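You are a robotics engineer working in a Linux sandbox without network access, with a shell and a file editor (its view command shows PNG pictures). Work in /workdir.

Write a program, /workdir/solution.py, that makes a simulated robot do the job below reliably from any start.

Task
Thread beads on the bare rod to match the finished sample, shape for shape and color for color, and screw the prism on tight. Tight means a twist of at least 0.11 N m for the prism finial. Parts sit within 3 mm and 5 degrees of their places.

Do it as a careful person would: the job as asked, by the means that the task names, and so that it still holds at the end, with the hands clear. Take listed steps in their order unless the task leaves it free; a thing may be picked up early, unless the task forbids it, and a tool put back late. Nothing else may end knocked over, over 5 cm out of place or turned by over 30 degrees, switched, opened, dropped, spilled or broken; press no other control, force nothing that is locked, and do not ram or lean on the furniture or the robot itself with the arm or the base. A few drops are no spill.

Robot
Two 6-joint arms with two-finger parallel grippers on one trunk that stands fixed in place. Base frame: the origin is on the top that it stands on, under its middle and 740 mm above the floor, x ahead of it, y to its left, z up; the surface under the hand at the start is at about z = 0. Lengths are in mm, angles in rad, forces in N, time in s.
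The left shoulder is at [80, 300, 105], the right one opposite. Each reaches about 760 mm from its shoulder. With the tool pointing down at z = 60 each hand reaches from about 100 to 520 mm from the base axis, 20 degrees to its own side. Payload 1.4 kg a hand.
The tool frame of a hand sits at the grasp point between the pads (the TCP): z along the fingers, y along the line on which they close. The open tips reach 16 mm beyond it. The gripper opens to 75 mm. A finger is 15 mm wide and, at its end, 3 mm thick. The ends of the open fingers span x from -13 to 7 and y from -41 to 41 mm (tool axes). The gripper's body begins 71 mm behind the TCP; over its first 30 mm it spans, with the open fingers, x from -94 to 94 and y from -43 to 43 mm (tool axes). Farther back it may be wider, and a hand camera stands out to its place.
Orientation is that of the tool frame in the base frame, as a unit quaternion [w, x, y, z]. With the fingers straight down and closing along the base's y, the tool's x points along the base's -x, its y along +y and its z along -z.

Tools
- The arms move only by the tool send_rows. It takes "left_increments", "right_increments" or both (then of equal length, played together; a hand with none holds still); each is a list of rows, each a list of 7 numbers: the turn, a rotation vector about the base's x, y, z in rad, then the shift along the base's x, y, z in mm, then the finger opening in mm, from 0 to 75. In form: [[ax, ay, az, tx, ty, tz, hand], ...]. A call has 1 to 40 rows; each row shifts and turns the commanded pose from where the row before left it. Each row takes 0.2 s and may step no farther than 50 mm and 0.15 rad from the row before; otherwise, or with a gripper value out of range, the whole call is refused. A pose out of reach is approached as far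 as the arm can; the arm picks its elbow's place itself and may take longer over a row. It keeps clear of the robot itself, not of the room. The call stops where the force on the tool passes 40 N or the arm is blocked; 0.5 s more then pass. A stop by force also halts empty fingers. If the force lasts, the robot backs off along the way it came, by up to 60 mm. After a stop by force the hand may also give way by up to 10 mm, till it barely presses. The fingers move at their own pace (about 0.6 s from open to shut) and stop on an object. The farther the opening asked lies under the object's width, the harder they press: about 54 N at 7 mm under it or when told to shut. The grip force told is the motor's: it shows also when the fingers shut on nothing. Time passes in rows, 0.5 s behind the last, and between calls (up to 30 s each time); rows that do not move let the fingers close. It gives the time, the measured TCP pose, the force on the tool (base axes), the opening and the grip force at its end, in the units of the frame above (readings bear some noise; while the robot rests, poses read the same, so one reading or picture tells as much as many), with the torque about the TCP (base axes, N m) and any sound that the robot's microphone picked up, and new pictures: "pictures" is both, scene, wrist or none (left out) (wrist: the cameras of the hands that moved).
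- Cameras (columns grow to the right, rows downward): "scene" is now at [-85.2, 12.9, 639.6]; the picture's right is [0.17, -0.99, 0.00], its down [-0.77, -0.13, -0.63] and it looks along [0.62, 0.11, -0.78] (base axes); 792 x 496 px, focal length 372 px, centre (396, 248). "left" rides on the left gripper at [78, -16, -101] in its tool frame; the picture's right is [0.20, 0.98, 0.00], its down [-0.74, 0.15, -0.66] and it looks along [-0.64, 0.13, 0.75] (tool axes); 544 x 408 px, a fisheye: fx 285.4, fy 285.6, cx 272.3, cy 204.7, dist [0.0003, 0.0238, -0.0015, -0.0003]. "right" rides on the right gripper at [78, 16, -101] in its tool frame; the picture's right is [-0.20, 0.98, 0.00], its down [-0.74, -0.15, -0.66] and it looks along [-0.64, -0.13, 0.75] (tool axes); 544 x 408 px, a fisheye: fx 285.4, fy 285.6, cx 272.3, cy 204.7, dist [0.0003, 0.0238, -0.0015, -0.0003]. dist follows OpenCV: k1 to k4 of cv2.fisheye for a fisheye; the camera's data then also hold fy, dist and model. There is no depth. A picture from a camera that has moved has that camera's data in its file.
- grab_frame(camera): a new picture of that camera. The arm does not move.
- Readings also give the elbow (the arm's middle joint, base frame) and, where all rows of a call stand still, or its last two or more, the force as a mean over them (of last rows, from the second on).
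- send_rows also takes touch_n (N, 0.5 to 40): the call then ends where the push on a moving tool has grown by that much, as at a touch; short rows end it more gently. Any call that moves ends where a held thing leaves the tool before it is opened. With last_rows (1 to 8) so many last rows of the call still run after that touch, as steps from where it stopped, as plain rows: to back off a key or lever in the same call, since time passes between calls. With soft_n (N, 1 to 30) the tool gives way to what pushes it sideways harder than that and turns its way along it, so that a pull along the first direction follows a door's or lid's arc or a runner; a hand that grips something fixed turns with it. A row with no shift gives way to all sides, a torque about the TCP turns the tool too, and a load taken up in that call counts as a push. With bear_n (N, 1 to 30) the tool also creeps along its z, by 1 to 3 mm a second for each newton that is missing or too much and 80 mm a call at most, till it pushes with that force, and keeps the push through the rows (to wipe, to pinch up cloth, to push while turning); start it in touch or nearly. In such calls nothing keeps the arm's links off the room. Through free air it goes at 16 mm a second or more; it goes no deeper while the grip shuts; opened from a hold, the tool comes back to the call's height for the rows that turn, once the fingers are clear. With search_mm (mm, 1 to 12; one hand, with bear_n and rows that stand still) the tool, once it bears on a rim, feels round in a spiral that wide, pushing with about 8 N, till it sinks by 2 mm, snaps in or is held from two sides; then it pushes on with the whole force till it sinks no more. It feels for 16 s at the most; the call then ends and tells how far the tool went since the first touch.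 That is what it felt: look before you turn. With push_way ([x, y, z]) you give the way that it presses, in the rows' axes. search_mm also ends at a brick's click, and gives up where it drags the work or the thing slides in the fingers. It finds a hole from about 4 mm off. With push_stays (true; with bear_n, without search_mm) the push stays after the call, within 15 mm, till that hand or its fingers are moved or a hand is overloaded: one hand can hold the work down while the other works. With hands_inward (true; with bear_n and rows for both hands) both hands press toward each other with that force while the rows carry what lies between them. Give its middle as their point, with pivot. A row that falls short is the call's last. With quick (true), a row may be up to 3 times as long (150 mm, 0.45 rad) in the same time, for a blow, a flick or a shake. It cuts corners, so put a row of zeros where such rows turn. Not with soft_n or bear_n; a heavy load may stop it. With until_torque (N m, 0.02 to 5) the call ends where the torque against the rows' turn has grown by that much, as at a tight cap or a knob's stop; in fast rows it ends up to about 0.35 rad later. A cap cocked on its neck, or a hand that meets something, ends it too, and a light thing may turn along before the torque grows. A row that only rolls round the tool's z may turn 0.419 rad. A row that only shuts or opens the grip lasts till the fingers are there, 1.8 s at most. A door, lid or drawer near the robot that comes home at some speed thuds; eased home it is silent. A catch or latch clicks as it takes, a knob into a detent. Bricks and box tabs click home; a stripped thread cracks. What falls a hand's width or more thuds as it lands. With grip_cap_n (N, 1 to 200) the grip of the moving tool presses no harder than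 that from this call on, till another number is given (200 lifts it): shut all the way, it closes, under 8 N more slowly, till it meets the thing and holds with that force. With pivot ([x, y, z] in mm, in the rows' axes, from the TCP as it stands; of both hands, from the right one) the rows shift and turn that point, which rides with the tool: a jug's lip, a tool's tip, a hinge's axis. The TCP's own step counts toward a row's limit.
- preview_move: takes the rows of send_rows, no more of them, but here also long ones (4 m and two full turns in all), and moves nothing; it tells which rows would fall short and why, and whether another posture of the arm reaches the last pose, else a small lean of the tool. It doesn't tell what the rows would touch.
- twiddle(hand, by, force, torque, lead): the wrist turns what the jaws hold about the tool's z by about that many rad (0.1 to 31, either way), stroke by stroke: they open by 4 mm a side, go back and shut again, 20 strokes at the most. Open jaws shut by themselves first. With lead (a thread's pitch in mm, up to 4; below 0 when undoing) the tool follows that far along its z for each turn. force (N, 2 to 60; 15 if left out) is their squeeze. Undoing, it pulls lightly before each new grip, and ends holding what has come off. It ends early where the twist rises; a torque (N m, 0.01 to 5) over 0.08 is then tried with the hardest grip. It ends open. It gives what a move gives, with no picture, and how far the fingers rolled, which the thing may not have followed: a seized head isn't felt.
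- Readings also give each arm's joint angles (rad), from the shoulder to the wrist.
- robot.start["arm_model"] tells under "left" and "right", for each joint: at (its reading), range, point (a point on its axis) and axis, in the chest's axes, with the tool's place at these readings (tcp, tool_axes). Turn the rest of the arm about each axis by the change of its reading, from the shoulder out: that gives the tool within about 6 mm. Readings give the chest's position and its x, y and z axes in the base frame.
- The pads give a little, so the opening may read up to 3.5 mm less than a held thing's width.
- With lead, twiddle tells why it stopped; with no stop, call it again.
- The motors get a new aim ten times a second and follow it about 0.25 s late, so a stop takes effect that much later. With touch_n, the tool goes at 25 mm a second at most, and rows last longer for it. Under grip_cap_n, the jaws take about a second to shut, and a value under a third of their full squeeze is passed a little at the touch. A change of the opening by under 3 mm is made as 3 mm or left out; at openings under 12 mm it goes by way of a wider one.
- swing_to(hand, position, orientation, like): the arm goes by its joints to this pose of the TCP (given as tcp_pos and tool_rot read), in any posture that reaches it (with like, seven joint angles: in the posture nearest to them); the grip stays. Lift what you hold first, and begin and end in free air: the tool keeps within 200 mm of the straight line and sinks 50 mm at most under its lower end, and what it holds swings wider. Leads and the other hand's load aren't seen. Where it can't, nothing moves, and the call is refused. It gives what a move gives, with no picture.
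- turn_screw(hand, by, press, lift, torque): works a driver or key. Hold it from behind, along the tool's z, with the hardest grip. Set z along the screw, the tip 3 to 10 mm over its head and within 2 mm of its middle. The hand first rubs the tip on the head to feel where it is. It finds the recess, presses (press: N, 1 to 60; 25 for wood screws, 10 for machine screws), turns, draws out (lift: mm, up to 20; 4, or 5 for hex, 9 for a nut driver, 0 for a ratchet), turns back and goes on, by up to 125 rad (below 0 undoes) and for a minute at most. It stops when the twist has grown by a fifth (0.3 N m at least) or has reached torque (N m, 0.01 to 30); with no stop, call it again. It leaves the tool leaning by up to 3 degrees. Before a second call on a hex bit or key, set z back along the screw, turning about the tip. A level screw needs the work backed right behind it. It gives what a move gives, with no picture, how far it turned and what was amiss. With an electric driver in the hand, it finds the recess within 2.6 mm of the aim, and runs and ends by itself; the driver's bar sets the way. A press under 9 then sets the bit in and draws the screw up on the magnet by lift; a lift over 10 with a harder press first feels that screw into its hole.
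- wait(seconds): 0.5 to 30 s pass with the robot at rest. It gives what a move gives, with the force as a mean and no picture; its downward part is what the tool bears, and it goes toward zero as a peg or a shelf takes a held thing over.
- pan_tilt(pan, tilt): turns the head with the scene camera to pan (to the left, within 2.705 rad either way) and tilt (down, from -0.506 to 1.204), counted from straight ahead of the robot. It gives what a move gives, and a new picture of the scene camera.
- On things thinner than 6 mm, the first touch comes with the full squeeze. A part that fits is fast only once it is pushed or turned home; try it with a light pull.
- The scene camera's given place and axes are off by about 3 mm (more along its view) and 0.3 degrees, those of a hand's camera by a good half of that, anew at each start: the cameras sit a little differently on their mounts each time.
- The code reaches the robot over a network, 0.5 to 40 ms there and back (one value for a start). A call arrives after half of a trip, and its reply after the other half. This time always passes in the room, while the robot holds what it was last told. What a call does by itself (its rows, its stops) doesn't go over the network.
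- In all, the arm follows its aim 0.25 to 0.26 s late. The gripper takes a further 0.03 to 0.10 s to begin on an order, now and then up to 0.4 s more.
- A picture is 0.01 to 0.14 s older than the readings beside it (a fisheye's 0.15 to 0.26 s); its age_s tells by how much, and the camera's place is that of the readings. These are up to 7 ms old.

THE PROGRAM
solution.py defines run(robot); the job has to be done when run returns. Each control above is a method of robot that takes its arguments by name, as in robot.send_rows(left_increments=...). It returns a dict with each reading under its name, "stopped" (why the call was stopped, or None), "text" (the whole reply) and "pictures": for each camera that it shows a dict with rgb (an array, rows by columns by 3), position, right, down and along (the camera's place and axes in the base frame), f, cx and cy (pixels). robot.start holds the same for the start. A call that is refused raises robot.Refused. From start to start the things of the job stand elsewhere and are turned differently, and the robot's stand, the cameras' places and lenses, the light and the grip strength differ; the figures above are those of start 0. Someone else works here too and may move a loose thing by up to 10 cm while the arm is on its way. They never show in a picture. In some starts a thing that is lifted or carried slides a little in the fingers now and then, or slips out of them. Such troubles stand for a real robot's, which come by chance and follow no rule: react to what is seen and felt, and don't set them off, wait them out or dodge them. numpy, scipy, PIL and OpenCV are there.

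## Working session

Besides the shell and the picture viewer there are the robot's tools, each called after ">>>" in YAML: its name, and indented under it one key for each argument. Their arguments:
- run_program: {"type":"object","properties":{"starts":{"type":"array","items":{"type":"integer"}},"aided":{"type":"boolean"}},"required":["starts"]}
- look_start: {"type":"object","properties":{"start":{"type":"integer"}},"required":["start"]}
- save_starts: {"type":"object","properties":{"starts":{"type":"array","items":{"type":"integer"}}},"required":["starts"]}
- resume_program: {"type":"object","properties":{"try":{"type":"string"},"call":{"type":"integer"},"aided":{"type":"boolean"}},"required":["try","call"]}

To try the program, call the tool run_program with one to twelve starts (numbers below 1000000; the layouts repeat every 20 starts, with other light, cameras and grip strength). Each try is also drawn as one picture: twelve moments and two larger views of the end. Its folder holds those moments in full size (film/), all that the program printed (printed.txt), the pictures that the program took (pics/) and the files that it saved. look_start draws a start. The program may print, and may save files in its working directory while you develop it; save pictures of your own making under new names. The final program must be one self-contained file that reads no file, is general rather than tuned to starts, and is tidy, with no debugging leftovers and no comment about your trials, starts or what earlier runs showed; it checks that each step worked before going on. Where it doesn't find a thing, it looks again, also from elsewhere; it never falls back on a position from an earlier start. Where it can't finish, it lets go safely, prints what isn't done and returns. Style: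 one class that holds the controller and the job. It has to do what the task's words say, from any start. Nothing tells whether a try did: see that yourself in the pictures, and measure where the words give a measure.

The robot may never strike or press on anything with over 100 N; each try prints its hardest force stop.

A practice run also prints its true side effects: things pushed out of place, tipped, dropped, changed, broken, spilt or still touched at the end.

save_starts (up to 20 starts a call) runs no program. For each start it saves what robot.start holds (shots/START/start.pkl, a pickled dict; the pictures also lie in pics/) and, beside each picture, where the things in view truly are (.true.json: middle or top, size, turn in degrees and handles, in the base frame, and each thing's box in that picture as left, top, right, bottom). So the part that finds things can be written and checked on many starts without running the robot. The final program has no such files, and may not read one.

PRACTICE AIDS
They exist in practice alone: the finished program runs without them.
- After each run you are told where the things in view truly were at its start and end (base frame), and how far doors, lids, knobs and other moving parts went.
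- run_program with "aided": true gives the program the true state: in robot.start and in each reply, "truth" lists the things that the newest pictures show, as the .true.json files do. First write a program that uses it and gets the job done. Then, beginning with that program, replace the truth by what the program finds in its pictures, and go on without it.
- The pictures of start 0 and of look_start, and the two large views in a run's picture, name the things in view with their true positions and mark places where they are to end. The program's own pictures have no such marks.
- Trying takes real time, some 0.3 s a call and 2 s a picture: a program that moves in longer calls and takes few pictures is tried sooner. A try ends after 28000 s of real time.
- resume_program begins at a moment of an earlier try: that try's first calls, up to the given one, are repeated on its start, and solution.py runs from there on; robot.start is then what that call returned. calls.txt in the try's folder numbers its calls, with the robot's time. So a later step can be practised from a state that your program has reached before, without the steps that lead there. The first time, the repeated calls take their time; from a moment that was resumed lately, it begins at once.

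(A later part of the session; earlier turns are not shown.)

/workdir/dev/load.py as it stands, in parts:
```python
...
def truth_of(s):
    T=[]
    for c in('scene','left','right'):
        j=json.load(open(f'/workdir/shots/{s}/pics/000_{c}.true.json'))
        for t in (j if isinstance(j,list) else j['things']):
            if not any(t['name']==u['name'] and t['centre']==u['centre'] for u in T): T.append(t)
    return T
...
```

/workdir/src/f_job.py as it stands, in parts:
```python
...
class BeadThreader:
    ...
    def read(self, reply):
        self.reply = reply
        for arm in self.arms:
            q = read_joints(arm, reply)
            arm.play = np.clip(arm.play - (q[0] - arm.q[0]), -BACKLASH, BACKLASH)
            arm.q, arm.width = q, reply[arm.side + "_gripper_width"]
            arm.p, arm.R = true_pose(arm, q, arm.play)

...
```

```bash
cd /workdir && cat src/a_geometry.py src/c_paths.py
```

```text
"""Threads beads on a bare rod to match a finished sample and screws the prism finial on tight.

Lengths are in mm, angles in rad. A thing's own z runs along its hole.
"""
from functools import lru_cache
from types import SimpleNamespace

import cv2
import numpy as np
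from scipy.optimize import linear_sum_assignment
from scipy.spatial.transform import Rotation

# ---------------------------------------------------------------- geometry

UP = np.array([0.0, 0.0, 1.0])
LEVEL = np.array([1.0, 1.0, 0.0])
DEG = np.pi / 180


def norm(v):
    return np.linalg.norm(v, axis=-1)


def unit(v):
    return v / (norm(v)[..., None] + 1e-12)


def wrap(angle, period=2 * np.pi):
    return (angle + period / 2) % period - period / 2


def bearing(v):
    return np.arctan2(v[..., 1], v[..., 0])


def apply(R, v):
    return (R @ np.asarray(v, float)[..., None])[..., 0]


def inverse(R):
    return np.swapaxes(R, -1, -2)


def turn(vector):
    vector = np.array(vector, float)
    return Rotation.from_rotvec(vector.reshape(-1, 3)).as_matrix().reshape(*vector.shape, 3)


def turn_vector(R):
    return Rotation.from_matrix(np.array(R).reshape(-1, 3, 3)).as_rotvec().reshape(R.shape[:-1])


def difference(pose, start):
    """The turn and the shift that lead from one pose (p, R) to another."""
    return np.r_[turn_vector(pose[1] @ start[1].T), pose[0] - start[0]]


def yawed(angle):
    return turn(np.multiply.outer(angle, UP))


def pitched(angle):
    return turn(np.multiply.outer(angle, [0, 1, 0]))


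def attitude(heading, lean):
    """Tool axes with level jaws: lean 0 points down, a positive lean points out along the heading."""
    return yawed(heading) @ pitched(np.pi - lean)


def combinations(*values):
    return [grid.ravel() for grid in np.meshgrid(*values, indexing="ij")]


def interpolate(at, along, values):
    return np.stack([np.interp(at, along, column) for column in values.T], -1)


# ---------------------------------------------------------------- the arms

AXES = np.eye(3)[[2, 1, 1, 1, 0, 2]]
LINKS = np.array([[20, 0, 105], [0, 0, 264], [-60, 0, 245], [0, 0, 74], [0, 0, 0], [44, 0, 166.3]])
READINGS = [0, 1, 3, 4, 5, 6]
UPRIGHT_READING = np.array([0, 0, 0, 0, np.pi / 2, 0])
BACKLASH = 0.00225
STIFFNESS = np.array([80e3, 80e3, 80e3, 10e3, 10e3, 10e3])

# What parts an arm's true pose from its readings: joint offsets (6), shift (3) and tilt (2) of its base,
# shift (3) and turn (3) of its camera on the mount, and sag under its own weight (7).
ERROR_MEAN = np.r_[np.zeros(17), 0.0005, 0.002, 0.005, 0.01, 0.003, 0.002, 0.001]
ERROR_SPREAD = np.r_[0.015, 0.02, 0.025, 0.05, 0.04, 0.09, 10, 5, 5, 0.008, 0.018, 2, 2, 2, 0.003, 0.003, 0.003,
                     0.0004, 0.0015, 0.002, 0.005, 0.002, 0.001, 0.002]
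HEAD_ERROR_SPREAD = np.array([3, 3, 5, 0.005, 0.005, 0.005])


def picture_pose(picture):
    u, _, v = np.linalg.svd(np.array([picture["right"], picture["down"], picture["along"]], float).T)
    return np.array(picture["position"], float), u @ v


def tool_reading(reply, side):
    w, x, y, z = reply[side + "_tool_rot"]
    return np.array(reply[side + "_tcp_pos"], float), Rotation.from_quat([x, y, z, w]).as_matrix()


def make_arm(start, side):
    model = start["arm_model"][side]
    mirror = np.sign(model["axis"][0][2])
    signs = np.array([mirror, 1, 1, 1, mirror, mirror])
    limits = np.sort(signs * (np.array(model["range"])[READINGS].T - UPRIGHT_READING), axis=0)
    p, R = tool_reading(start, side)
    eye, axes = picture_pose(start["pictures"][side])
    return SimpleNamespace(
        side=side, signs=signs, base=LEVEL * np.add(model["point"][0], start["chest position"]),
        low=np.maximum(limits[0] + 0.04, [-1.9, -1.0, 0.45, -2, -1.35, -3]),
        high=np.minimum(limits[1] - 0.04, [1.9, 2, 2.7, 2, 1.35, 3]),
        eye=R.T @ (eye - p), eye_axes=R.T @ axes, errors=ERROR_MEAN.copy(),
        parked=np.array([1.3 * np.sign(p[1]), -0.2, 1.4, 0.8, 0, 0]),
        q=np.zeros(6), play=0.0, aim=(p, R), command=(p, R), lead=np.zeros(6), opening=75.0, width=75.0, load=None, failed=[])


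def chain(arm, q):
    """The points of the joints and the TCP, the joints' axes and the tool's axes, as the robot reads them."""
    turns = turn(q[..., None] * AXES)
    R, points, axes = np.eye(3), [arm.base + 0 * q[..., :3]], []
    for i in range(6):
        R = R @ turns[..., i, :, :]
        axes.append(R @ AXES[i])
        points.append(points[-1] + R @ LINKS[i])
    return np.stack(points, -2), np.stack(axes, -2), R


def sag(arm, q):
    points, axes, R = chain(arm, q)
    middles = np.concatenate([(points[..., 1:4, :] + points[..., 2:5, :]) / 2,
                              points[..., 6:, :] + (R @ [-44, 0, -113])[..., None, :]], -2)
    weights = np.array([13.7, 9.8, 4.5, 9.8]) * (np.arange(6)[:, None] <= [1, 2, 3, 5])
    torque = np.cross(weights @ middles - weights.sum(1)[:, None] * points[..., :6, :], axes)[..., 2] / 1000
    torque[..., 5] = np.cross(R[..., 0], axes[..., 5, :])[..., 2]
    e = arm.errors
    return torque * np.r_[0, e[17:21], e[23]] + np.tanh(torque / 0.1) * np.r_[0, 0, 0, e[21:23], 0]


def true_chain(arm, q, play=0.0):
    e = arm.errors
    points, _, R = chain(arm, q + e[:6] + sag(arm, q) + np.multiply.outer(play, np.eye(6)[0]))
    tilt = turn([e[9], e[10], 0])
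    return (points - arm.base) @ tilt.T + arm.base + e[6:9], tilt @ R


def true_pose(arm, q, play=0.0):
    points, R = true_chain(arm, q, play)
    return points[..., 6, :], R


def eye_pose(arm, q, play=0.0):
    p, R = true_pose(arm, q, play)
    return p + R @ (arm.eye + arm.errors[11:14]), R @ turn(arm.errors[14:17]) @ arm.eye_axes


def ideal_joints(arm, p, R):
    wrist = p - R @ LINKS[5] - arm.base
    swing = bearing(wrist)
    M = yawed(-swing) @ R
    pitch = np.arctan2(-M[..., 2, 2], M[..., 0, 2]) + np.pi / 2
    out = norm(wrist[..., :2]) - LINKS[0, 0] - LINKS[3, 2] * np.sin(pitch)
    up = wrist[..., 2] - LINKS[0, 2] - LINKS[3, 2] * np.cos(pitch)
    upper, fore = norm(LINKS[1:3])
    bend = np.arccos(np.clip((out ** 2 + up ** 2 - upper ** 2 - fore ** 2) / (2 * upper * fore), -1, 1))
    shoulder = np.arctan2(out, up) - np.arctan2(fore * np.sin(bend), upper + fore * np.cos(bend))
    elbow = bend - np.arctan2(LINKS[2, 0], LINKS[2, 2])
    return np.stack([swing, shoulder, elbow, pitch - shoulder - elbow, -np.arcsin(np.clip(M[..., 1, 2], -1, 1)),
                     np.arctan2(M[..., 1, 0], M[..., 1, 1])], -1)


def solve(arm, p, R):
    """The readings at which the tool truly has this pose."""
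    ideal = ideal_joints(arm, p, R)
    q = ideal - arm.errors[:6]
    for _ in range(4):
        q = q + wrap(ideal - ideal_joints(arm, *true_pose(arm, q)))
    return q


def slack(arm, q):
    """How far the joints are from a limit, or the wrist from the first joint's axis; below 0 is out of reach."""
    pitch = np.cumsum(q[..., 1:4], -1)
    wrist = np.sin(pitch) @ LINKS[1:4, 2] + np.cos(pitch) @ LINKS[1:4, 0]
    return np.minimum(np.minimum(q - arm.low, arm.high - q).min(-1), (wrist - 70) / 200)


def pressing(arm, q, force):
    """The command at which the soft joints, held at q, press on something with this force."""
    points, axes, _ = chain(arm, q)
    return q + np.cross(axes, points[6] - points[:6]) @ force / STIFFNESS


def read_joints(arm, reply):
    """The joint readings, sharpened by the finer reading of the TCP."""
    q = arm.signs * (np.array(reply[arm.side + "_joint angles"])[READINGS] - UPRIGHT_READING)
    points, axes, _ = chain(arm, q)
    J = np.cross(axes, points[6] - points[:6])
    return q + J @ np.linalg.solve(J.T @ J + 250 ** 2 * np.eye(3), tool_reading(reply, arm.side)[0] - points[6])


# ---------------------------------------------------------------- keeping clear of things

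FINGER_BALLS = np.array([[2, 1.5, 10, 5.5], [1, 2.5, 0, 7], [-10, 2.5, -2, 7], [-2, 5, -18, 11], [-23, 5, -18, 11],
                         [-8, 9, -46, 18], [-48, 9, -46, 22]])
HAND_BALLS = np.array([[-19, 22, -86, 30], [-19, -22, -86, 30], [-67, 22, -86, 30], [-67, -22, -86, 30],
                       [-44, 0, -125, 36], [10, 0, -125, 18], [50, 0, -118, 18], [86, 0, -110, 20]])
LINK_BALLS = np.array([[0.3, 48], [1, 55], [1.25, 45], [1.5, 45], [1.75, 50], [2, 68], [2.25, 62], [2.5, 52],
                       [2.75, 45], [3, 48], [4, 66]])
JOINT_LEVERS = np.array([400, 450, 350, 220, 170, 130])
MARGIN = 22


def block(p, top, radius=0.0, yaw=0.0, half=(0.0, 0.0)):
    """An obstacle: an upright box with rounded sides that stands on the table."""
    return [p[0], p[1], yaw, *half, radius, top]


def block_gaps(points, blocks):
    x, y, yaw, half_x, half_y, radius, top = np.float32(blocks).reshape(-1, 7).T
    points = np.float32(points)
    dx, dy, over = points[..., :1] - x, points[..., 1:2] - y, points[..., 2:3] - top
    side = np.sqrt(np.maximum(np.abs(dx * np.cos(yaw) + dy * np.sin(yaw)) - half_x, 0) ** 2
                   + np.maximum(np.abs(dy * np.cos(yaw) - dx * np.sin(yaw)) - half_y, 0) ** 2) - radius
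    return np.sqrt((np.maximum(side, 0) ** 2 + np.maximum(over, 0) ** 2).min(-1, initial=1e6))


def ball_gaps(balls, others):
    square = (balls[..., :3] ** 2).sum(-1)[..., None] + (others[..., :3] ** 2).sum(-1)[..., None, :]
    square = np.maximum(square - 2 * balls[..., :3] @ inverse(others[..., :3]), 0)
    return (np.sqrt(square) - others[..., None, :, 3]).min(-1, initial=1e3) - balls[..., 3]


def arm_balls(arm, q, width):
    """Balls (x, y, z, radius) that cover the arm: links, hand, camera, fingers, and last what it holds."""
    points, R = true_chain(arm, q)
    finger = FINGER_BALLS + [0, width / 2, 0, 0]
    hand = HAND_BALLS + np.outer(HAND_BALLS[:, 0] > 30, [0, arm.eye[1], 0, 0])
    load = [] if arm.load is None else [[*arm.load.p, arm.load.size]]
    tool = np.vstack([hand, finger, finger * [1, -1, 1, 1], *load])
    links = np.maximum(1 - np.abs(LINK_BALLS[:, :1] - np.arange(7)), 0) @ points
    centres = np.concatenate([links, points[..., 6:, :] + tool[:, :3] @ inverse(R)], -2)
    return np.concatenate([centres, 0 * centres[..., :1] + np.r_[LINK_BALLS[:, 1], tool[:, 3]][:, None]], -1)


def clearance(arm, q, room, width=None, tips_down=False):
    """The least gap between the arm and the table, the room's blocks, the other arm and itself."""
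    balls = arm_balls(arm, q, arm.width if width is None else width)
    moving, hand = balls[..., 2:, :], balls[..., len(LINK_BALLS):, :]
    above = balls[..., 2:len(LINK_BALLS) + len(HAND_BALLS) if tips_down else None, :]
    return np.min([(block_gaps(moving, room.blocks) - moving[..., 3]).min(-1), (above[..., 2] - above[..., 3]).min(-1),
                   ball_gaps(moving, room.balls).min(-1) - 8, ball_gaps(hand, balls[..., :6, :]).min(-1)], axis=0)


def joint_line(start, goal, step=12):
    return np.linspace(start, goal, 2 + int(norm((goal - start) * JOINT_LEVERS) / step))


def find_path(arm, goal, room, random):
    """Postures from the present one to the goal with free, straight lines between them; None if none are found."""
    ends = np.array([arm.q, goal])
    end_gaps, least_slack = clearance(arm, ends, room), min(0, *slack(arm, ends)) - 0.05
    if end_gaps[1] < -3 or slack(arm, goal) < -0.03:
        return None

    def advance(a, b):
        q = joint_line(a, b)
        needed = np.minimum(MARGIN, (end_gaps - 3 + 0.12 * norm((q[:, None] - ends) * JOINT_LEVERS)).min(1))
        free = (clearance(arm, q, room) >= needed) & (slack(arm, q) > least_slack)
        return b if free.all() else q[max(0, np.argmin(free) - 2)]

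    def grow(tree, target):
        branch = tree[np.argmin(norm(([branch[-1] for branch in tree] - target) * JOINT_LEVERS))]
        tree.append(branch + [advance(branch[-1], target)])
        return tree[-1][-1]

    trees = [[[arm.q]], [[goal]]]
    for attempt in range(800):
        target = ends.T @ random.dirichlet([0.5, 0.5]) + min(1, attempt / 20) * random.normal([0, -0.3, -0.2, -0.3, 0, 0], 0.5)
        reached = grow(trees[attempt % 2], target if attempt else goal)
        if grow(trees[1 - attempt % 2], reached) is reached:
            break
    else:
        return None
    corners = trees[0][-1] + trees[1][-1][::-1]
    path, rest = [arm.q], [q for a, b in zip(corners, corners[1:]) for q in joint_line(a, b, 100)[1:]]
    while rest:
        far = next((i for i in range(len(rest))[::-1] if advance(path[-1], rest[i]) is rest[i]), 0)
        path, rest = path + [rest[far]], rest[far + 1:]
    return path


def hidden(eyes, points, room, short=25):
    """Whether something in the room stands between eye and point, the last stretch before the point aside."""
    way = eyes - points
    steps = np.linspace(short, np.maximum(norm(way) - 35, short), 70, axis=-1)
    line = points[..., None, :] + steps[..., None] * unit(way)[..., None, :]
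    line = np.concatenate([line, 0 * line[..., :1]], -1)
    return ((block_gaps(line, room.blocks) < 2) | (ball_gaps(line, room.balls) < 0)).any(-1)
```

```bash
cd /workdir && cat src/b_outline.py src/d_finding.py src/e_calibration.py
```

```text
# ---------------------------------------------------------------- the things and their outlines in pictures

def lathe(profile, sides=32):
    radius, z = np.array(profile, float).T
    return apply(yawed(np.arange(sides) * 2 * np.pi / sides)[:, None], np.c_[radius, 0 * z, z]).reshape(-1, 3)


def bead_shape(half, sides=32, tilts=(90,)):
    """A bead from half its profile; besides upright, it can rest with its hole at these tilts in degrees."""
    return SimpleNamespace(vertices=lathe(half + [(r, -z) for r, z in half], sides), sides=sides, tilts=np.r_[0, tilts] * DEG,
                           height=2 * half[-1][1], width=2 * half[0][0] * np.cos(np.pi / sides))


SHAPES = {
    "flat": bead_shape([(17.6, 4.6), (16.5, 5.9), (13.4, 7)]),
    "round": bead_shape([(np.sqrt(15.55 ** 2 - z * z), z) for z in (0, 3, 5.8, 8.4, 10.7, 12.6, 14)], 32, range(33, 91)),
    "faceted": bead_shape([(16.15, 4.5), (8.7, 13)], 8, (51, 90)),
    "cube": bead_shape([(15.3, 9.7), (10, 11)], 4),
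    "barrel": bead_shape([(12.15, 0), (11.8, 4.5), (10.85, 9), (9.4, 13)]),
}
HUES = {"amber": 27, "brass": 43, "green": 140, "blue": 221, "violet": 265, "pink": 342}
FOOT_HALF, FOOT_TOP, SEAT, ROD_TOP, SAMPLE_TOP, PRISM_HALF, PRISM_RADIUS = 55, 31, 36, 263.5, 316, 30, 17
BEDDING = 0.2
FOOT_FACE = lathe([(FOOT_HALF * np.sqrt(2), 0)], 4) @ yawed(np.pi / 4)
NUT = lathe([(10.5, -30), (10.5, -26.5), (8.6, -15)])
NUT_MIDDLE = -22
LIT_RIM = lathe([(17.1, 5.2)])
GLASS = lathe([(8, -15), (16, -6), (16, 9), (0.5, 30)], 16)
FINGER_FACES = np.array([[0, -1, 0, 0], [0, 1, 0.25, 8.5], [1, 0, 0, 8.5], [0, 0, 1, 17], [0, 0, -1, 100],
                         [-0.66, 0, 0.75, 15], [-1, 0, 0, 75]])
OPPONENT = np.array([[1, 1, 1], [2, -1, -1], [0, np.sqrt(3), -np.sqrt(3)]], np.float32).T / 3


def make_view(picture):
    """A picture as lightness and two colour channels, rid of its colour cast, with its camera."""
    rgb = cv2.GaussianBlur(np.asarray(picture["rgb"], np.float32), (0, 0), 0.7)
    pixels = rgb[::4, ::4].reshape(-1, 3)
    grey = pixels[(np.ptp(pixels, axis=1) < 0.25 * pixels.max(1)) & (pixels.min(1) > 35) & (pixels.max(1) < 240)]
    cast = np.median(grey / grey.mean(1, keepdims=True), axis=0) if len(grey) else 1
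    p, R = picture_pose(picture)
    angles = np.linspace(0, np.pi, 1000)
    radii = angles * np.polyval([*picture["dist"][::-1], 1], np.minimum(angles, 1.4) ** 2) if "dist" in picture else None
    return SimpleNamespace(image=(rgb / cast) @ OPPONENT, p=p, R=R, angles=angles, radii=radii, jaws=[],
                           f=np.array([picture["f"], picture.get("fy", picture["f"])]),
                           centre=np.array([picture["cx"], picture["cy"]]))


def project(view, points):
    local = ((points - view.p)[..., None, :] @ view.R)[..., 0, :]
    if view.radii is None:
        return local[..., :2] / np.maximum(local[..., 2:], 1) * view.f + view.centre
    radius = np.interp(np.arctan2(norm(local[..., :2]), local[..., 2]), view.angles, view.radii)
    return unit(local[..., :2]) * radius[..., None] * view.f + view.centre


def ray(view, pixel):
    flat = (pixel - view.centre) / view.f
    angle = np.arctan(norm(flat)) if view.radii is None else np.interp(norm(flat), view.radii, view.angles)
    return view.R @ np.r_[unit(flat) * np.sin(angle), np.cos(angle)]


def in_frame(view, points, border=8):
    pixels = project(view, points)
    return ((pixels > border) & (pixels < np.array(view.image.shape[1::-1]) - border)).all(-1)


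def sample(view, pixels):
    grid = np.float32(pixels).reshape(-1, pixels.shape[-2], 2)
    return cv2.remap(view.image, grid, None, cv2.INTER_LINEAR, borderMode=cv2.BORDER_REPLICATE).reshape(
        *pixels.shape[:-1], 3)


def outline(view, vertices, count=64):
    """Points on the edge that a convex body shows to the camera, their pixels and the outward normals there."""
    pixels = project(view, vertices)
    ring = cv2.convexHull(np.float32(pixels), returnPoints=False)[:, 0]
    ring = np.r_[ring, ring[0]]
    along = np.r_[0, np.cumsum(norm(np.diff(pixels[ring], axis=0)))]
    points = interpolate((np.arange(count) + [[0.5], [0.51]]) * along[-1] / count, along, vertices[ring])
    here, ahead = project(view, points)
    return points[0], here, unit(ahead - here) @ [[0, -1], [1, 0]]


def behind_fingers(view, points):
    covered = np.zeros(len(points), bool)
    for p, R in view.jaws:
        near, far = (((x - p) @ R) @ FINGER_FACES[:, :3].T - FINGER_FACES[:, 3] for x in (points, view.p))
        crossing = near / (near - far + 1e-9)
        covered |= (np.where(near > 0, np.where(far > 0, 1, crossing), 0).max(1)
                    < np.where(far > 0, np.where(near > 0, 0, crossing), 1).min(1))
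    return covered


def contrast(view, colour, pixels, normals):
    """How much these pixels look like the edge of a thing of this colour."""
    step = sample(view, pixels - normals) - sample(view, pixels + normals)
    if colour in HUES:
        return step @ np.float32([0, np.cos(HUES[colour] * DEG), np.sin(HUES[colour] * DEG)])
    return {"white": step[..., 0], "black": -step[..., 0]}.get(colour, norm(step))


def best_shift(view, traces, reach):
    steps = np.arange(-np.ceil(reach), np.ceil(reach) + 1)
    shifts = np.stack(combinations(steps, steps), -1)
    strength = sum(np.log1p(np.maximum(contrast(view, colour, pixels + shifts[:, None], normals), 0) / 3).sum(1)
                   for colour, _, pixels, normals in traces)
    return shifts[np.argmax(strength * (1 - 0.05 * (norm(shifts) / (reach + 1)) ** 2))]


def find_edges(view, colour, pixels, normals):
    """For each pixel: how far along its normal the nearest edge lies, and how much to trust that."""
    offsets = np.arange(-3, 3.1, 0.5)
    profile = contrast(view, colour, pixels[:, None] + offsets[:, None] * normals[:, None], normals[:, None])
    peak = np.clip(np.argmax(profile * np.exp(-offsets ** 2 / 18), axis=1), 2, len(offsets) - 3)
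    before, top, after = (profile[np.arange(len(peak)), peak + k] for k in (-2, 0, 2))
    between = np.clip((after - before) / np.maximum(2 * (2 * top - before - after), 1e-3), -1, 1)
    return offsets[peak] + between, np.clip((top - 1.5) / max(3, 0.4 * np.median(top)), 0, 1)


def fit(views, parts, p, R, spread, reach=0.0, span=np.inf):
    """Moves a body of convex (vertices, colour) parts till its outline lies on the edges in the views.

    spread is the doubt in its shift and turn, reach how far off it is sought, and span how far from its middle
    the outline counts. The result's match runs from 0 to 1; its score tells like shapes apart.
    """
    change, spread = np.zeros(7), np.r_[spread, 0.4] + 1e-4
    for stage in range(0 if reach else 1, 6):
        at, axes, rows = p + change[:3], turn(change[3:6]) @ R, []
        for view in views:
            traces = []
            for vertices, colour in parts:
                trace = outline(view, at + vertices @ axes.T)
                kept = ~behind_fingers(view, trace[0]) & (np.abs((trace[0] - at) @ axes[:, 2]) < span)
                traces.append((colour, *(x[kept | (kept.sum() < 8)] for x in trace)))
            shift = None if stage else best_shift(view, traces, min(40, reach * view.f[0] / norm(at - view.p)))
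            for colour, points, pixels, normals in traces:
                if stage:
                    miss, trust = find_edges(view, colour, pixels + change[6] * normals, normals)
                else:
                    miss, trust = normals @ shift, np.ones(len(normals))
                slope = ((project(view, points + 0.1 * np.eye(3)[:, None]) - pixels) * normals).sum(-1).T / 0.1
                rows.append(np.c_[slope, np.cross(points - at, slope), np.ones(len(miss)), miss, trust])
        rows = np.vstack(rows)
        J, miss, trust = rows[:, :7], rows[:, 7], rows[:, 8]
        weight = 2 * trust / (1 + (miss / (np.inf, 2, 1, 0.6, 0.6, 0.6)[stage]) ** 2)
        step = np.linalg.solve(J.T * weight @ J + np.diag(spread ** -2), J.T @ (weight * miss) - change / spread ** 2)
        change, miss = change + step, miss - J @ step
    return SimpleNamespace(p=p + change[:3], R=turn(change[3:6]) @ R,
                           match=np.mean(trust * np.exp(-miss ** 2)) * np.exp(-(change[6] / 1.5) ** 4),
                           score=np.mean(trust / (1 + (miss / 0.4) ** 2)) - 0.1 * change[6] ** 2, swell=change[6])


# ---------------------------------------------------------------- finding things

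WORK_LOW, WORK_HIGH = np.array([-60, -600]), np.array([700, 600])
CLUTTER_TOP = 85
HOLE_POSES = (yawed(np.arange(0, 360, 3) * DEG) @ pitched(np.arange(0, 91, 3) * DEG)[:, None]).reshape(-1, 3, 3)


def table_grid(step, z):
    x, y = np.meshgrid(*(np.arange(a, b, step) for a, b in zip(WORK_LOW, WORK_HIGH)), indexing="ij")
    return np.stack([x, y, 0 * x + z], -1).astype(float)


CELLS = table_grid(5, 0)


def mat_lightness(view):
    grid = table_grid(10, 0)
    seen = in_frame(view, grid)
    return np.median(sample(view, project(view, grid))[seen][:, 0]) if seen.any() else 100.0


def peaks(values, threshold, apart, count):
    values = np.float32(values)
    rows, columns = np.nonzero((values > threshold) & (values >= cv2.dilate(values, np.ones((apart, apart)))))
    return [(rows[i], columns[i]) for i in np.argsort(-values[rows, columns])[:count]]


def colour_masks(values):
    strength = norm(values[..., 1:])
    saturation = (strength > 7) * strength / (values[..., 0] + 1)
    off = np.abs(wrap(bearing(values[..., 1:])[..., None] - DEG * np.float32(list(HUES.values()))))
    return {colour: (saturation > (0.12 if colour == "pink" else 0.18)) & (off.argmin(-1) == i) & (off[..., i] < 25 * DEG)
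            for i, colour in enumerate(HUES)}


def colour_blobs(view, known=()):
    """Colour, line of sight and angular width of each compact patch of a bead's or the nut's colour."""
    masks = colour_masks(view.image)
    brass = masks.pop("brass")
    masks["amber"] |= brass
    for colour, mask in masks.items():
        mask = np.uint8(mask)
        for thing in known:
            if thing.colour == colour and view.key in thing.fits:
                edge = outline(view, thing.p + SHAPES[thing.shape].vertices @ thing.R.T)[1]
                cv2.fillConvexPoly(mask, np.int32(np.round(edge)), 0)
        count, labels, stats, centres = cv2.connectedComponentsWithStats(
            cv2.morphologyEx(mask, cv2.MORPH_OPEN, np.ones((5, 5))))
        for i in range(1, count):
            width, height, area = stats[i, 2:]
            if area > 0.3 * max(width, height) ** 2:
                nut = colour == "amber" and brass[labels == i].mean() > 0.6
                yield "brass" if nut else colour, ray(view, centres[i]), 2 * np.sqrt(area / np.pi) / view.f[0]


def landing(view, way, z):
    return view.p + way * (z - view.p[2]) / min(way[2], -1e-3)


def disc_spots(view):
    """Places on the table that are lighter or darker all round than their surroundings, as flat beads are."""
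    grid = table_grid(2, 9)
    values = sample(view, project(view, grid))
    light, plain = np.log(5 + values[..., 0]), cv2.blur(np.float32(sum(colour_masks(values).values())), (9, 9)) < 0.4
    core, inner, outer = (np.array([np.roll(light, np.round(way * r / 2).astype(int), (0, 1))
                                    for way in yawed(np.arange(16) * np.pi / 8)[:, :2, 0]]) for r in (6, 14, 28))
    for colour, full in (("white", 0.3), ("black", -0.15)):
        score = np.clip(np.r_[core - outer, inner - outer] / full, -1, 1).mean(0) * (plain & in_frame(view, grid))
        for cell in peaks(cv2.blur(score, (5, 5)), 0.5, 21, 6):
            yield colour, grid[cell]


def hole_depths(view, p, length):
    """For each way that the hole of a bead at p may run: how much darker than its rim the hole's mouth shows."""
    axes = HOLE_POSES[:, :, 2]
    facing = axes @ unit(view.p - p)
    mouths = p + np.sign(facing)[:, None] * axes * length / 2
    rings = mouths[:, None] + lathe([(1.5, 0), (5, 0)], 10) @ inverse(HOLE_POSES)
    light = np.log(5 + sample(view, project(view, rings))[..., 0])
    return np.minimum(np.percentile(light[:, 1::2], 15, axis=1) - light[:, ::2].mean(1), 1) * (np.abs(facing) > 0.35)


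def shapes_of(colour):
    return list(SHAPES) if colour in HUES else ["flat"]


def rest_poses(shape, axis):
    """The poses in which a bead can rest with its hole near this axis."""
    model, tilt = SHAPES[shape], np.arctan2(norm(axis[:2]), abs(axis[2]))
    tilt = model.tilts[np.argmin(np.abs(model.tilts - tilt))]
    if tilt == 0:
        return yawed(np.arange(0, 2 * np.pi / model.sides, 0.27))
    return (yawed(bearing(axis)) @ pitched(tilt) @ yawed(np.pi / model.sides))[None]


def fit_loose_bead(view, colour, base, shape, axes, reach):
    """The best fit of a bead that rests on a point with its hole along one of these axes."""
    fits = []
    for R in np.vstack([rest_poses(shape, axis) for axis in axes]):
        vertices, upright = SHAPES[shape].vertices, R[2, 2] > 0.99
        part = (vertices, colour) if colour != "white" else (LIT_RIM, colour) if upright else (vertices, None)
        doubt = 0.3 if upright else 0.02 if shape == "round" else 0.12
        fits.append(fit([view], [part], base + (vertices @ R[2]).max() * UP, R, [3, 3, 3, 0, 0, doubt], reach))
    return max(fits, key=lambda found: found.score)


def fit_threaded_bead(view, colour, base, shape, reach=3):
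    """The best fit of a bead that sits on a rod, judged by its flanks alone."""
    model = SHAPES[shape]
    return max((fit([view], [(model.vertices, colour)], base + model.height / 2 * UP, R, [3, 3, 3, 0, 0, 0.3], reach,
                    model.height / 2 - 0.3) for R in rest_poses(shape, UP)), key=lambda found: found.score)


def fit_prism(view, nut, reach):
    """The best fit of a lying prism whose nut is near a place."""
    return max((fit([view], [(NUT, "brass"), (GLASS, None)], nut - NUT_MIDDLE * axes[:, 2], axes, [3, 3, 3, 0, 0, 0.2], reach)
                for axes in yawed(np.arange(0, 360, 15) * DEG) @ pitched(np.pi / 2)), key=lambda found: found.match)


def fit_nut(view, p):
    """The fit of an upright prism whose middle is near p, by its nut."""
    return fit([view], [(NUT, "brass")], p, np.eye(3), [4, 4, 3, 0, 0, 0], 7)


def rod_part(length):
    return lathe([(2.5, -length), (2.5, -1.2), (1.4, 0)], 16), "brass"


def find_feet(view):
    """The marble feet in a picture, each with whether it carries a bare rod or beads."""
    grid = table_grid(4, FOOT_TOP)
    marble = np.float32((sample(view, project(view, grid))[..., 0] > 1.25 * mat_lightness(view)) & in_frame(view, grid))
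    cover = 1.7 * cv2.blur(marble, (23, 23)) - 1.4 * cv2.blur(marble, (45, 45))
    feet = []
    for cell in peaks(cv2.blur(cover, (5, 5)), 0.3, 21, 10):
        foot = max((fit([view], [(FOOT_FACE, "white")], grid[cell], yawed(yaw), [20, 20, 0, 0, 0, 0.3], 22)
                    for yaw in np.arange(0, 90, 10) * DEG), key=lambda found: found.match)
        column = np.linspace(foot.p, foot.p * LEVEL + ROD_TOP * UP, 100)
        foot.bare = fit([view], [rod_part(220)], column[-1], foot.R, [3, 3, 0, 0.02, 0.02, 0], 6).match > 0.4
        foot.beaded = sum(mask.mean() > 0.04 for mask in colour_masks(sample(view, project(view, column))).values()) > 2
        if foot.match > 0.5:
            feet.append(foot)
    return sorted(feet, key=lambda foot: -foot.match)


def mark_clutter(view, room, occupied):
    """Marks the table's cells on which something unknown shows; those behind the arms stay as they were."""
    values = sample(view, project(view, CELLS))
    light = values[..., 0] / (1.0 + cv2.medianBlur(np.uint8(np.minimum(values[..., 0], 255)), 45))
    odd = (light < 0.6) | (light > 1.3) | (norm(values[..., 1:]) > 4 + 0.05 * values[..., 0])
    odd &= (cv2.blur(np.float32(odd), (3, 3)) > 0.4) & (CELLS[..., 0] > 72)
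    known = SimpleNamespace(blocks=np.add(room.blocks, [0, 0, 0, 0, 0, 14, 10]), balls=room.balls[:0])
    arms = SimpleNamespace(blocks=[], balls=room.balls + [0, 0, 0, 20])
    odd[odd] = ~hidden(view.p, CELLS[odd], known, 0)
    changed = (odd != occupied) & in_frame(view, CELLS)
    occupied[changed] ^= ~hidden(view.p, CELLS[changed], arms, 0)


def clutter_blocks(occupied):
    cells = CELLS[occupied][:, :2]
    tiles, blocks = cells // 60 @ [1, 100], []
    for tile in np.unique(tiles):
        if (tiles == tile).sum() > 3:
            centre, size, angle = cv2.minAreaRect(np.float32(cells[tiles == tile]))
            blocks.append(block(centre, CLUTTER_TOP, 4, angle * DEG, np.array(size) / 2))
    return blocks


def colour_at(views, p):
    """The colour of the bead that sits at p on a rod, seen from the side."""
    votes, lights = dict.fromkeys(HUES, 0.0), []
    for view in views:
        front = p + 11 * unit((view.p - p) * LEVEL) @ yawed(np.linspace(-0.7, 0.7, 9))
        values = sample(view, project(view, front + np.multiply.outer([[-1], [0], [1]], UP)))
        lights.append(np.median(values[..., 0]) / np.median(view.image[:int(view.centre[1]), :, 0]))
        for colour, mask in colour_masks(values).items():
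            votes[colour] += mask.mean() / len(views)
    colour = max(votes, key=votes.get)
    return colour if votes[colour] > 0.35 else "white" if np.mean(lights) > 0.65 else "black"


def centre_on_column(view, p):
    """Shifts a side view so that the coloured beads of a column at p fall on its axis."""
    across, offsets = unit(np.cross(UP, view.p - p)), np.arange(-35, 35.1, 0.5)
    points = p * LEVEL + np.outer(offsets, across) + np.arange(SEAT, ROD_TOP)[:, None, None] * UP
    masks = colour_masks(sample(view, project(view, points[in_frame(view, points).all(1)])))
    rows = np.vstack([mask for colour, mask in masks.items() if colour != "brass"])
    rows = rows[(rows.sum(1) > 36) & (rows.sum(1) < 72)]
    if len(rows):
        view.p = view.p - np.median(rows @ offsets / rows.sum(1)) * across


def read_stack(views, p):
    """The beads on a finished rod from the bottom up, with how well each shape fits; none if they don't add up."""
    def facing(z):
        point = p * LEVEL + z * UP
        clear = [view for view in views if in_frame(view, point, 20) and not behind_fingers(view, point[None])[0]]
        return sorted(clear or views, key=lambda view: abs(unit(view.p - point)[2]))[:2]

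    @lru_cache(maxsize=None)
    def best_from(z):
        if z > top - 10:
            return -2 * abs(z - top), []
        colour = colour_at(facing(z + 7.5), p * LEVEL + (z + 7.5) * UP)
        scores = {shape: np.mean([fit_threaded_bead(view, cue, p * LEVEL + z * UP, shape).score
                                  for view in facing(z + 12) for cue in (colour, None)]) for shape in shapes_of(colour)}
        options = []
        for shape, score in scores.items():
            if score > max(scores.values()) - 0.08:
                merit, above = best_from(z + SHAPES[shape].height)
                options.append((merit + (score - 0.5) * SHAPES[shape].height,
                                [SimpleNamespace(colour=colour, scores={**scores, shape: max(scores.values())}, shape=shape)] + above))
        return max(options, key=lambda option: option[0])

    top = SAMPLE_TOP - 2 * PRISM_HALF
    for view in views:
        centre_on_column(view, p)
    for view in facing(top):
        nut = fit_nut(view, p * LEVEL + (top + PRISM_HALF) * UP)
        view.p = view.p + (nut.match > 0.25) * (top + PRISM_HALF - nut.p[2]) * UP
    beads = best_from(SEAT)[1]
    height = SEAT + sum(SHAPES[bead.shape].height for bead in beads)
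    return beads if abs(height - top) < 5 and min(bead.scores[bead.shape] for bead in beads) > 0.2 else []


# ---------------------------------------------------------------- calibration

def camera_pose(camera, state):
    """The true pose of a hand camera for its joint readings and play, or of the scene camera for its given pose."""
    if camera.side == "scene":
        R = turn(state[..., 3:])
        return state[..., :3] + R @ camera.errors[:3], R @ turn(camera.errors[3:])
    return eye_pose(camera, state[..., :6], state[..., 6])


def align(view, things):
    """Turns a roughly known view so that the coloured beads in it fall on the known ones; tells whether they do."""
    pairs = [(way, unit(thing.p - view.p)) for colour, way, width in colour_blobs(view) for thing in things
             if thing.colour == colour and 15 < width * norm(thing.p - view.p) < 45
             and norm(way - unit(thing.p - view.p)) < 0.35]
    if len(pairs) < 3:
        return False
    seen, known = np.swapaxes(pairs, 0, 1)
    first, second = np.triu_indices(len(pairs), 1)

    def frames(ways):
        middle, across = unit(ways[first] + ways[second]), unit(ways[first] - ways[second])
        return np.stack([middle, across, np.cross(middle, across)], -1)

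    turns = frames(known) @ inverse(frames(seen))
    agree = np.exp(-(norm(seen @ inverse(turns) - known) / 0.04) ** 2)
    best = np.argmax(agree.sum(1) + 5 * np.trace(turns, axis1=1, axis2=2))
    if agree[best].sum() < 2.4:
        return False
    view.R = Rotation.align_vectors(known, seen, agree[best])[0].as_matrix() @ view.R
    return True


def calibrate(cameras, things, rounds=4):
    """Adjusts the errors of both arms and the scene camera, and the things' places, to all that was sighted."""
    things = [thing for thing in things if thing.sights]
    edges = np.cumsum([0] + [len(camera.errors) for camera in cameras])
    places = np.reshape([thing.p for thing in things], (-1, 3))
    mean = np.r_[ERROR_MEAN, ERROR_MEAN, np.zeros(6), places[:, :2].ravel()]
    spread = np.r_[ERROR_SPREAD, ERROR_SPREAD, HEAD_ERROR_SPREAD, np.full(2 * len(things), 30)]
    x = np.concatenate([camera.errors for camera in cameras] + [places[:, :2].ravel()])
    groups = [[(i, s.state, s.way, s.offset, s.doubt) for i, thing in enumerate(things) for s in thing.sights.values()
               if s.side == camera.side] for camera in cameras]
    groups = {k: [np.array(column) for column in zip(*group)] for k, group in enumerate(groups) if group}

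    def misses(k, values):
        index, states, ways, offsets, doubts = groups[k]
        cameras[k].errors = values[edges[k]:edges[k + 1]]
        places[:, :2] = values[edges[-1]:].reshape(-1, 2)
        p, R = camera_pose(cameras[k], states)
        return (apply(inverse(R), unit(places[index] + offsets - p)) - ways) / doubts[:, None]

    for left in range(rounds)[::-1]:
        normal, pull = np.eye(len(x)), (mean - x) / spread
        for k, (index, *_) in groups.items():
            miss, J = misses(k, x), np.zeros((len(index), 3, len(x)))
            for j in range(edges[k], edges[k + 1]):
                J[..., j] = (misses(k, x + 1e-4 * spread * (np.arange(len(x)) == j)) - miss) / 1e-4
            for axis in (0, 1):
                nudge = np.r_[np.zeros(edges[-1]), np.tile(np.eye(2)[axis], len(things))]
                J[np.arange(len(index)), :, edges[-1] + 2 * index + axis] = (misses(k, x + 1e-4 * spread * nudge) - miss) / 1e-4
            weight = np.repeat(1 / (1 + (norm(miss) / 2 ** max(1, left)) ** 2), 3)
            J = J.reshape(-1, len(x))
            normal += J.T * weight @ J
            pull -= J.T @ (weight * miss.ravel())
        x = x + spread * np.linalg.solve(normal, pull)
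    for k in groups:
        misses(k, x)
    for thing, p in zip(things, places):
        thing.p = p
```

```bash
cd /workdir && cat tmp/plan2.py dev/fake.py dev/sc.py dev/load.py dev/ed.py; cat runs/020_start4/printed.txt | tail -30; ls runs/020_start4 runs/020_start4/st | tail -30
```

```text
exec(open('dev/fake.py').read())
for s in (map(int,sys.argv[1:]) if sys.argv[1:] else range(20)):
    f=Fake(s); j=BeadThreader(f); t0=time.time(); v,=j.look(j.head); j.find_stands(v); j.survey(v); out=[]
    for a in j.arms:
        for lean,kind in((42,'bead'),(70,'prism'),(95,'prism')):
            th=make_thing(kind,'blue',np.zeros(3)); th.shape='round'; R=attitude(0,lean*DEG); load=make_load(th,-R@PAD,R)
            h,m=j.rod_heading(a,load); o=j.other(a); o.q=o.parked
            if m==-np.inf: out.append(a.side[0]+'-'); continue
            a.q=solve(a,*pose_on_rod(load,h,j.rod_tip(),HOVER)); a.load=load; a.width=30; tip=j.rod_tip()
            q,eyes=j.vantages(o,tip,(170,400),(2,18),25,j.rod); a.load=None
            if len(q):
                along=unit((eyes-tip)*LEVEL)@unit((eye_pose(a,a.q)[0]-tip)*LEVEL); i=np.argmin(norm(eyes-tip)+300*(along-.15)**2)
                out.append(f'{a.side[0]}{len(q)}:{norm(eyes[i]-tip):.0f}/{np.arccos(along[i])/DEG:.0f}')
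            else: out.append(a.side[0]+'NONE')
    j.stack=[SimpleNamespace(kind='bead',shape='cube')]*10+[make_thing('prism','brass',j.rod.p*LEVEL+286*UP)]; j.loose=[t for t in j.loose if (t.colour,t.shape) in(('green','round'),('amber','barrel'))]
    for a in j.arms:
        p=j.plan_strokes(a); h=p and j.plan_hold(p)
        out.append(f'| {a.side[0]} '+(f'{np.ptp(p.headings)/DEG:.0f}' if p else '-')+(f' r{norm((h.p+h.R@TIP_CORNERS[0]-j.rod.p)):.0f} l{np.arccos(-h.R[2,2])/DEG:.0f} g{clearance(h.arm,solve(h.arm,h.p,h.R),j.room(h.arm,parked=True,foot_top=11),30,True):.0f}' if h else ' NOHOLD'))
    print(s,j.rod.p[:2].round(),' '.join(out))
exec(open('/workdir/dev/load.py').read())
class Fake:
    class Refused(Exception): pass
    def __init__(s,n):
        s.start=pickle.load(open(f'/workdir/shots/{n}/start.pkl','rb')); s.o=dict(s.start,stopped=None,text=''); s.A={h:make_arm(s.start,h) for h in('left','right')}; s.n=0
    def send_rows(s,**k):
        s.o=dict(s.o); s.n+=1
        for h,a in s.A.items():
            if h+'_increments' in k:
                p,R=tool_reading(s.o,h)
                for r in k[h+'_increments']:
                    assert norm(np.array(r[:3]))<=.15 and norm(np.array(r[3:6]))<=50,r
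                    p=p+r[3:6]; R=turn(r[:3])@R; s.o['t']+=.2
                x,y,z,w=Rotation.from_matrix(R).as_quat(); q=ideal_joints(a,p,R)*a.signs+UPRIGHT_READING
                s.o.update({h+'_tcp_pos':p,h+'_tool_rot':[w,x,y,z],h+'_joint angles':np.insert(q,2,0),h+'_gripper_width':r[6] or 28})
        return s.o
    def wait(s,**k): return s.o
    def pan_tilt(s,**k): return s.o
    def grab_frame(s,camera): return s.start
import pickle,sys,numpy as np,re
run=sys.argv[1]; L=pickle.load(open(f'/workdir/runs/{run}/log.pkl','rb'))
l=[l for l in open(f'/workdir/runs/{run}/out.txt') if 'STROKES' in l][0]; print(l.strip()); a=int(l[1:l.index(']')]); h=l.split()[2]; line=''; T={}
for i in range(a,len(L)):
    n,k,o=L[i]
    for t in o.get('truth') or []: T[t['name']]=t
    f,p=T.get('marble foot'),T.get('prism finial'); s='F(%d,%d y%d t%d) P(%d y%d)'%(*f['centre'][:2],f['yaw'],f['tilt'],p['centre'][2],p['yaw']) if f and p else ''
    if 'grip_cap_n' in k:
        if k[h+'_increments'][0][6]==0: line=f"{i+1} {last} > {s[:s.find('P')]} w{o[h+'_gripper_width']} "
        else: print(line+' > '+s); line=''
    elif line: line+=('~' if n=='wait' else ' ')+'%d'%round(100*o[h+'_wrist_torque'][2])
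    last=s[:s.find('P')]
import glob,pickle,json,sys,time,os
_s=''.join(open(_f).read() for _f in sorted(glob.glob('/workdir/src/[a-y]_*.py'))); open('/workdir/tmp/all.py','w').write(_s); exec(compile(_s,'/workdir/tmp/all.py','exec'))
np.set_printoptions(precision=2,suppress=True,linewidth=190)
def readpic(path):
    j=json.load(open(path+'.json')); j['rgb']=cv2.imread(path+'.png')[...,::-1].copy(); return j
def truth_of(s):
    T=[]
    for c in('scene','left','right'):
        j=json.load(open(f'/workdir/shots/{s}/pics/000_{c}.true.json'))
        for t in (j if isinstance(j,list) else j['things']):
            if not any(t['name']==u['name'] and t['centre']==u['centre'] for u in T): T.append(t)
    return T
def to_bgr(view): return np.clip(view.image@np.linalg.inv(OPPONENT),0,255).astype(np.uint8)[...,::-1].copy()
def crop(view,p,half_mm=28,size=240,draw=(),text='',gain=1):
    c=project(view,p); h=half_mm*view.f[0]/norm(p-view.p); k=size/2/h
    im=cv2.warpAffine(to_bgr(view),np.float32([[k,0,size/2-k*c[0]],[0,k,size/2-k*c[1]]]),(size,size),flags=cv2.INTER_CUBIC)
    im=np.clip(im*float(gain),0,255).astype(np.uint8)
    for i,V in enumerate(draw):
        for u in outline(view,V,40)[1]: cv2.circle(im,tuple(np.round((u-c)*k+size/2).astype(int).tolist()),1,[(0,255,255),(0,0,255),(0,255,0),(255,255,0)][i%4],-1)
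    for i,l in enumerate(text.split('\n')): cv2.putText(im,l,(2,12+13*i),0,.4,(255,255,255),1)
    return im
def sheet(ims,cols,path='/workdir/tmp/m.png'):
    ims=list(ims); ims+=[0*ims[0]]*(-len(ims)%cols); cv2.imwrite(path,np.vstack([np.hstack(ims[i:i+cols]) for i in range(0,len(ims),cols)]))
exec(open('/workdir/dev/cal.py').read())
def cal_arm(s,h):
    a=make_arm(pickle.load(open(f'/workdir/shots/{s}/start.pkl','rb')),h); e=np.array(CAL[s,h]); e[:6]*=a.signs
    e[6:9]-=np.cross([e[9],e[10],0],[0,0,64]); a.errors=e; return a
def old_views(run,s):
    L=pickle.load(open(f'/workdir/runs/{run}/log.pkl','rb')); A={h:cal_arm(s,h) for h in('left','right')}
    files={h:sorted(glob.glob(f'/workdir/runs/{run}/pics/*_{h}.png')) for h in A}; idx={h:0 for h in A}; out={}
    for n,k,o in L:
        if 'left_tcp_pos' in o:
            for a in A.values():
                q=read_joints(a,o); a.play=np.clip(a.play-(q[0]-a.q[0]),-BACKLASH,BACKLASH); a.q=q
        for h in (o.get('pictures') or {}):
            if h in A:
                f=files[h][idx[h]][:-4]; idx[h]+=1
                v=make_view(readpic(f)); v.p,v.R=eye_pose(A[h],A[h].q,A[h].play); v.tools={g:true_pose(A[g],A[g].q,A[g].play) for g in A}; out[os.path.basename(f)]=v
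    return out
def plane(v,o,ex,ey,r,k=10,step=5,gain=1):
    x,y=np.meshgrid(np.arange(r[0],r[1],1/k),np.arange(r[2],r[3],1/k))
    im=cv2.remap(to_bgr(v),np.float32(project(v,o+x[...,None]*ex+y[...,None]*ey)),None,cv2.INTER_CUBIC); im=np.clip(im*float(gain),0,255).astype(np.uint8)
    for a in range(r[0],r[1],step):
        for b in range(r[2],r[3],step): cv2.circle(im,(int((a-r[0])*k),int((b-r[2])*k)),2 if a%(2*step)==0==b%(2*step) else 1,(0,0,255) if a==0 or b==0 else (0,255,0),-1)
    return im
def restore(path):
    d=pickle.load(open(path,'rb')); j=BeadThreader.__new__(BeadThreader); j.__dict__.update(d['state']); j.reply=d['reply']; j.T=d['truth']; views=[]
    for w,png in zip(d.get('views',[]),d.get('png',[])):
        v=make_view(dict(rgb=cv2.imdecode(png,1),position=[0,0,0],right=[1,0,0],down=[0,1,0],along=[0,0,1],f=1,cx=0,cy=0)); vars(v).update(w); views.append(v)
    return j,views
def looks(run): return sorted(glob.glob(f'/workdir/runs/{run}/st/*_look.pkl'))
def at(run,n): return restore([f for f in looks(run) if int(os.path.basename(f)[:4])<=n][-1])
COL={'onyx':'black','moonstone':'white','amethyst':'violet','lapis':'blue','amber':'amber','jade':'green','rose':'pink'}
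def draw_room(j,v,im=None):
    im=to_bgr(v) if im is None else im
    for b in j.clutter:
        c=np.array([[1,1,0],[1,-1,0],[-1,-1,0],[-1,1,0]])*[b[3]+b[5],b[4]+b[5],0]@yawed(b[2]).T+[b[0],b[1],0]
        cv2.polylines(im,[project(v,c).round().astype(np.int32)],True,(0,0,255))
    for t in j.loose:
        for V in ([NUT,GLASS] if t.kind=='prism' else [SHAPES[t.shape].vertices]):
            for u in outline(v,V@t.R.T+t.p,16)[1]: cv2.circle(im,tuple(u.round().astype(int).tolist()),1,(0,255,255),-1)
    return im
def ed(f,*pairs):
    f='/workdir/src/'+[x for x in __import__('os').listdir('/workdir/src') if x.startswith(f)][0] if '/' not in f else f
    s=open(f).read()
    for a,b in zip(pairs[::2],pairs[1::2]):
        assert s.count(a)==1,(s.count(a),a)
        s=s.replace(a,b)
    open(f,'w').write(s)
The sample, from the bottom: the flat black bead, the round violet bead, the flat white bead, the faceted blue bead, the cube amber bead, the barrel green bead, the flat white bead, the round pink bead, the cube blue bead, the faceted violet bead
A setback: the flat white bead left the fingers.
Done: the beads match the sample and the prism is screwed on tight.
0628_look.pkl
0633_look.pkl
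0638_look.pkl
0643_look.pkl
0646_look.pkl
0664_look.pkl
0680_look.pkl
0696_look.pkl
0711_look.pkl
0727_look.pkl
0743_look.pkl
0758_look.pkl
0776_look.pkl
0793_look.pkl
0811_look.pkl
0826_look.pkl
0842_look.pkl
0857_look.pkl
0875_look.pkl
0891_look.pkl
0907_look.pkl
0927_look.pkl
0944_look.pkl
0962_look.pkl
0979_look.pkl
0994_look.pkl
1026_look.pkl
1098_look.pkl
1178_look.pkl
1254_look.pkl
```

```bash
cd /workdir && python3 - <<'E'
exec(open('dev/load.py').read())
for s in range(20):
    T=truth_of(s)
    print(s,[(t['name'],[round(x) for x in t['centre'][:2]],round(t['yaw'])) for t in T if 'foot' in t['name'] or 'prism' in t['name'] or 'sample' in t['name']])
print([(t['name'],t['centre']) for t in truth_of(10)])
E
grep -n "MOUNTED\|STROKES" runs/020_start*/out.txt | grep -v "MOUNTED [1-9]$"
```

```text
0 [('marble foot', [257, 44], -72), ('prism finial', [144, 17], -102)]
1 [('marble foot', [320, 7], 105), ('prism finial', [269, -212], 91)]
2 [('marble foot', [345, -16], -90), ('prism finial', [108, 6], -160), ('finished sample', [526, 208], -60)]
3 [('marble foot', [148, -76], -122), ('prism finial', [307, -310], 31), ('finished sample', [487, 93], -70)]
4 [('marble foot', [290, -175], 107), ('prism finial', [382, -298], -167)]
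5 [('marble foot', [378, -172], 58), ('prism finial', [370, 206], -75), ('finished sample', [514, 173], -108)]
6 [('marble foot', [267, 48], -73), ('prism finial', [415, -138], -24)]
7 [('marble foot', [356, 71], 160), ('prism finial', [80, 83], -152)]
8 [('marble foot', [373, 61], 127), ('prism finial', [111, 45], 89), ('finished sample', [526, 240], -61)]
9 [('marble foot', [330, 19], 82), ('prism finial', [134, 51], -102)]
10 [('marble foot', [323, 370], -25), ('prism finial', [245, -1], -53)]
11 [('marble foot', [304, 40], 76), ('prism finial', [178, 312], 47), ('finished sample', [472, 174], -55)]
12 [('marble foot', [217, -109], 109), ('prism finial', [273, 124], 161), ('finished sample', [501, 42], -79)]
13 [('marble foot', [347, 4], -68), ('prism finial', [130, -163], -85)]
14 [('marble foot', [303, 72], 122), ('prism finial', [97, 73], 80), ('finished sample', [517, 238], -86)]
15 [('marble foot', [332, 10], -90), ('prism finial', [158, 92], -17)]
16 [('marble foot', [310, -33], -89), ('prism finial', [87, -174], 3), ('finished sample', [491, 144], -125)]
17 [('marble foot', [468, -30], 111), ('prism finial', [335, -14], 38)]
18 [('marble foot', [284, 7], -63), ('prism finial', [398, 78], -96)]
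19 [('marble foot', [305, -22], -90), ('prism finial', [197, 58], 175), ('finished sample', [500, 183], -113)]
[('marble foot', [323.0, 370.0, 132.0]), ('flat onyx bead', [154.0, -254.0, 7.0]), ('round amethyst bead', [282.0, -109.0, 14.0]), ('flat moonstone bead', [479.0, -122.0, 7.0]), ('faceted lapis bead', [203.0, 179.0, 13.0]), ('cube amber bead', [187.0, 93.0, 11.0]), ('barrel jade bead', [151.0, -62.0, 13.0]), ('flat moonstone bead', [61.0, 155.0, 7.0]), ('round rose quartz bead', [497.0, -30.0, 14.0]), ('cube lapis bead', [354.0, 144.0, 11.0]), ('faceted amethyst bead', [205.0, -90.0, 13.0]), ('prism finial', [245.0, -1.0, 17.0]), ('square post', [342.0, -420.0, 14.0]), ('medium ring cone', [262.0, -355.0, 34.0]), ('barrel amber bead', [273.0, 189.0, 13.0]), ('bangle bar', [422.0, -460.0, 23.0])]
runs/020_start0/out.txt:198:[525] MOUNTED 10
runs/020_start13/out.txt:243:[617] MOUNTED 10
runs/020_start4/out.txt:213:[532] MOUNTED 10
runs/020_start4/out.txt:233:[581] MOUNTED 11
runs/020_start4/out.txt:235:[585] STROKES left 70.0 [ -14.5  -24.5  -34.5  -44.5  -54.5  -64.5  -74.5  -84.5  -94.5 -104.5 -114.5]
runs/020_start6/out.txt:218:[589] MOUNTED 10
```

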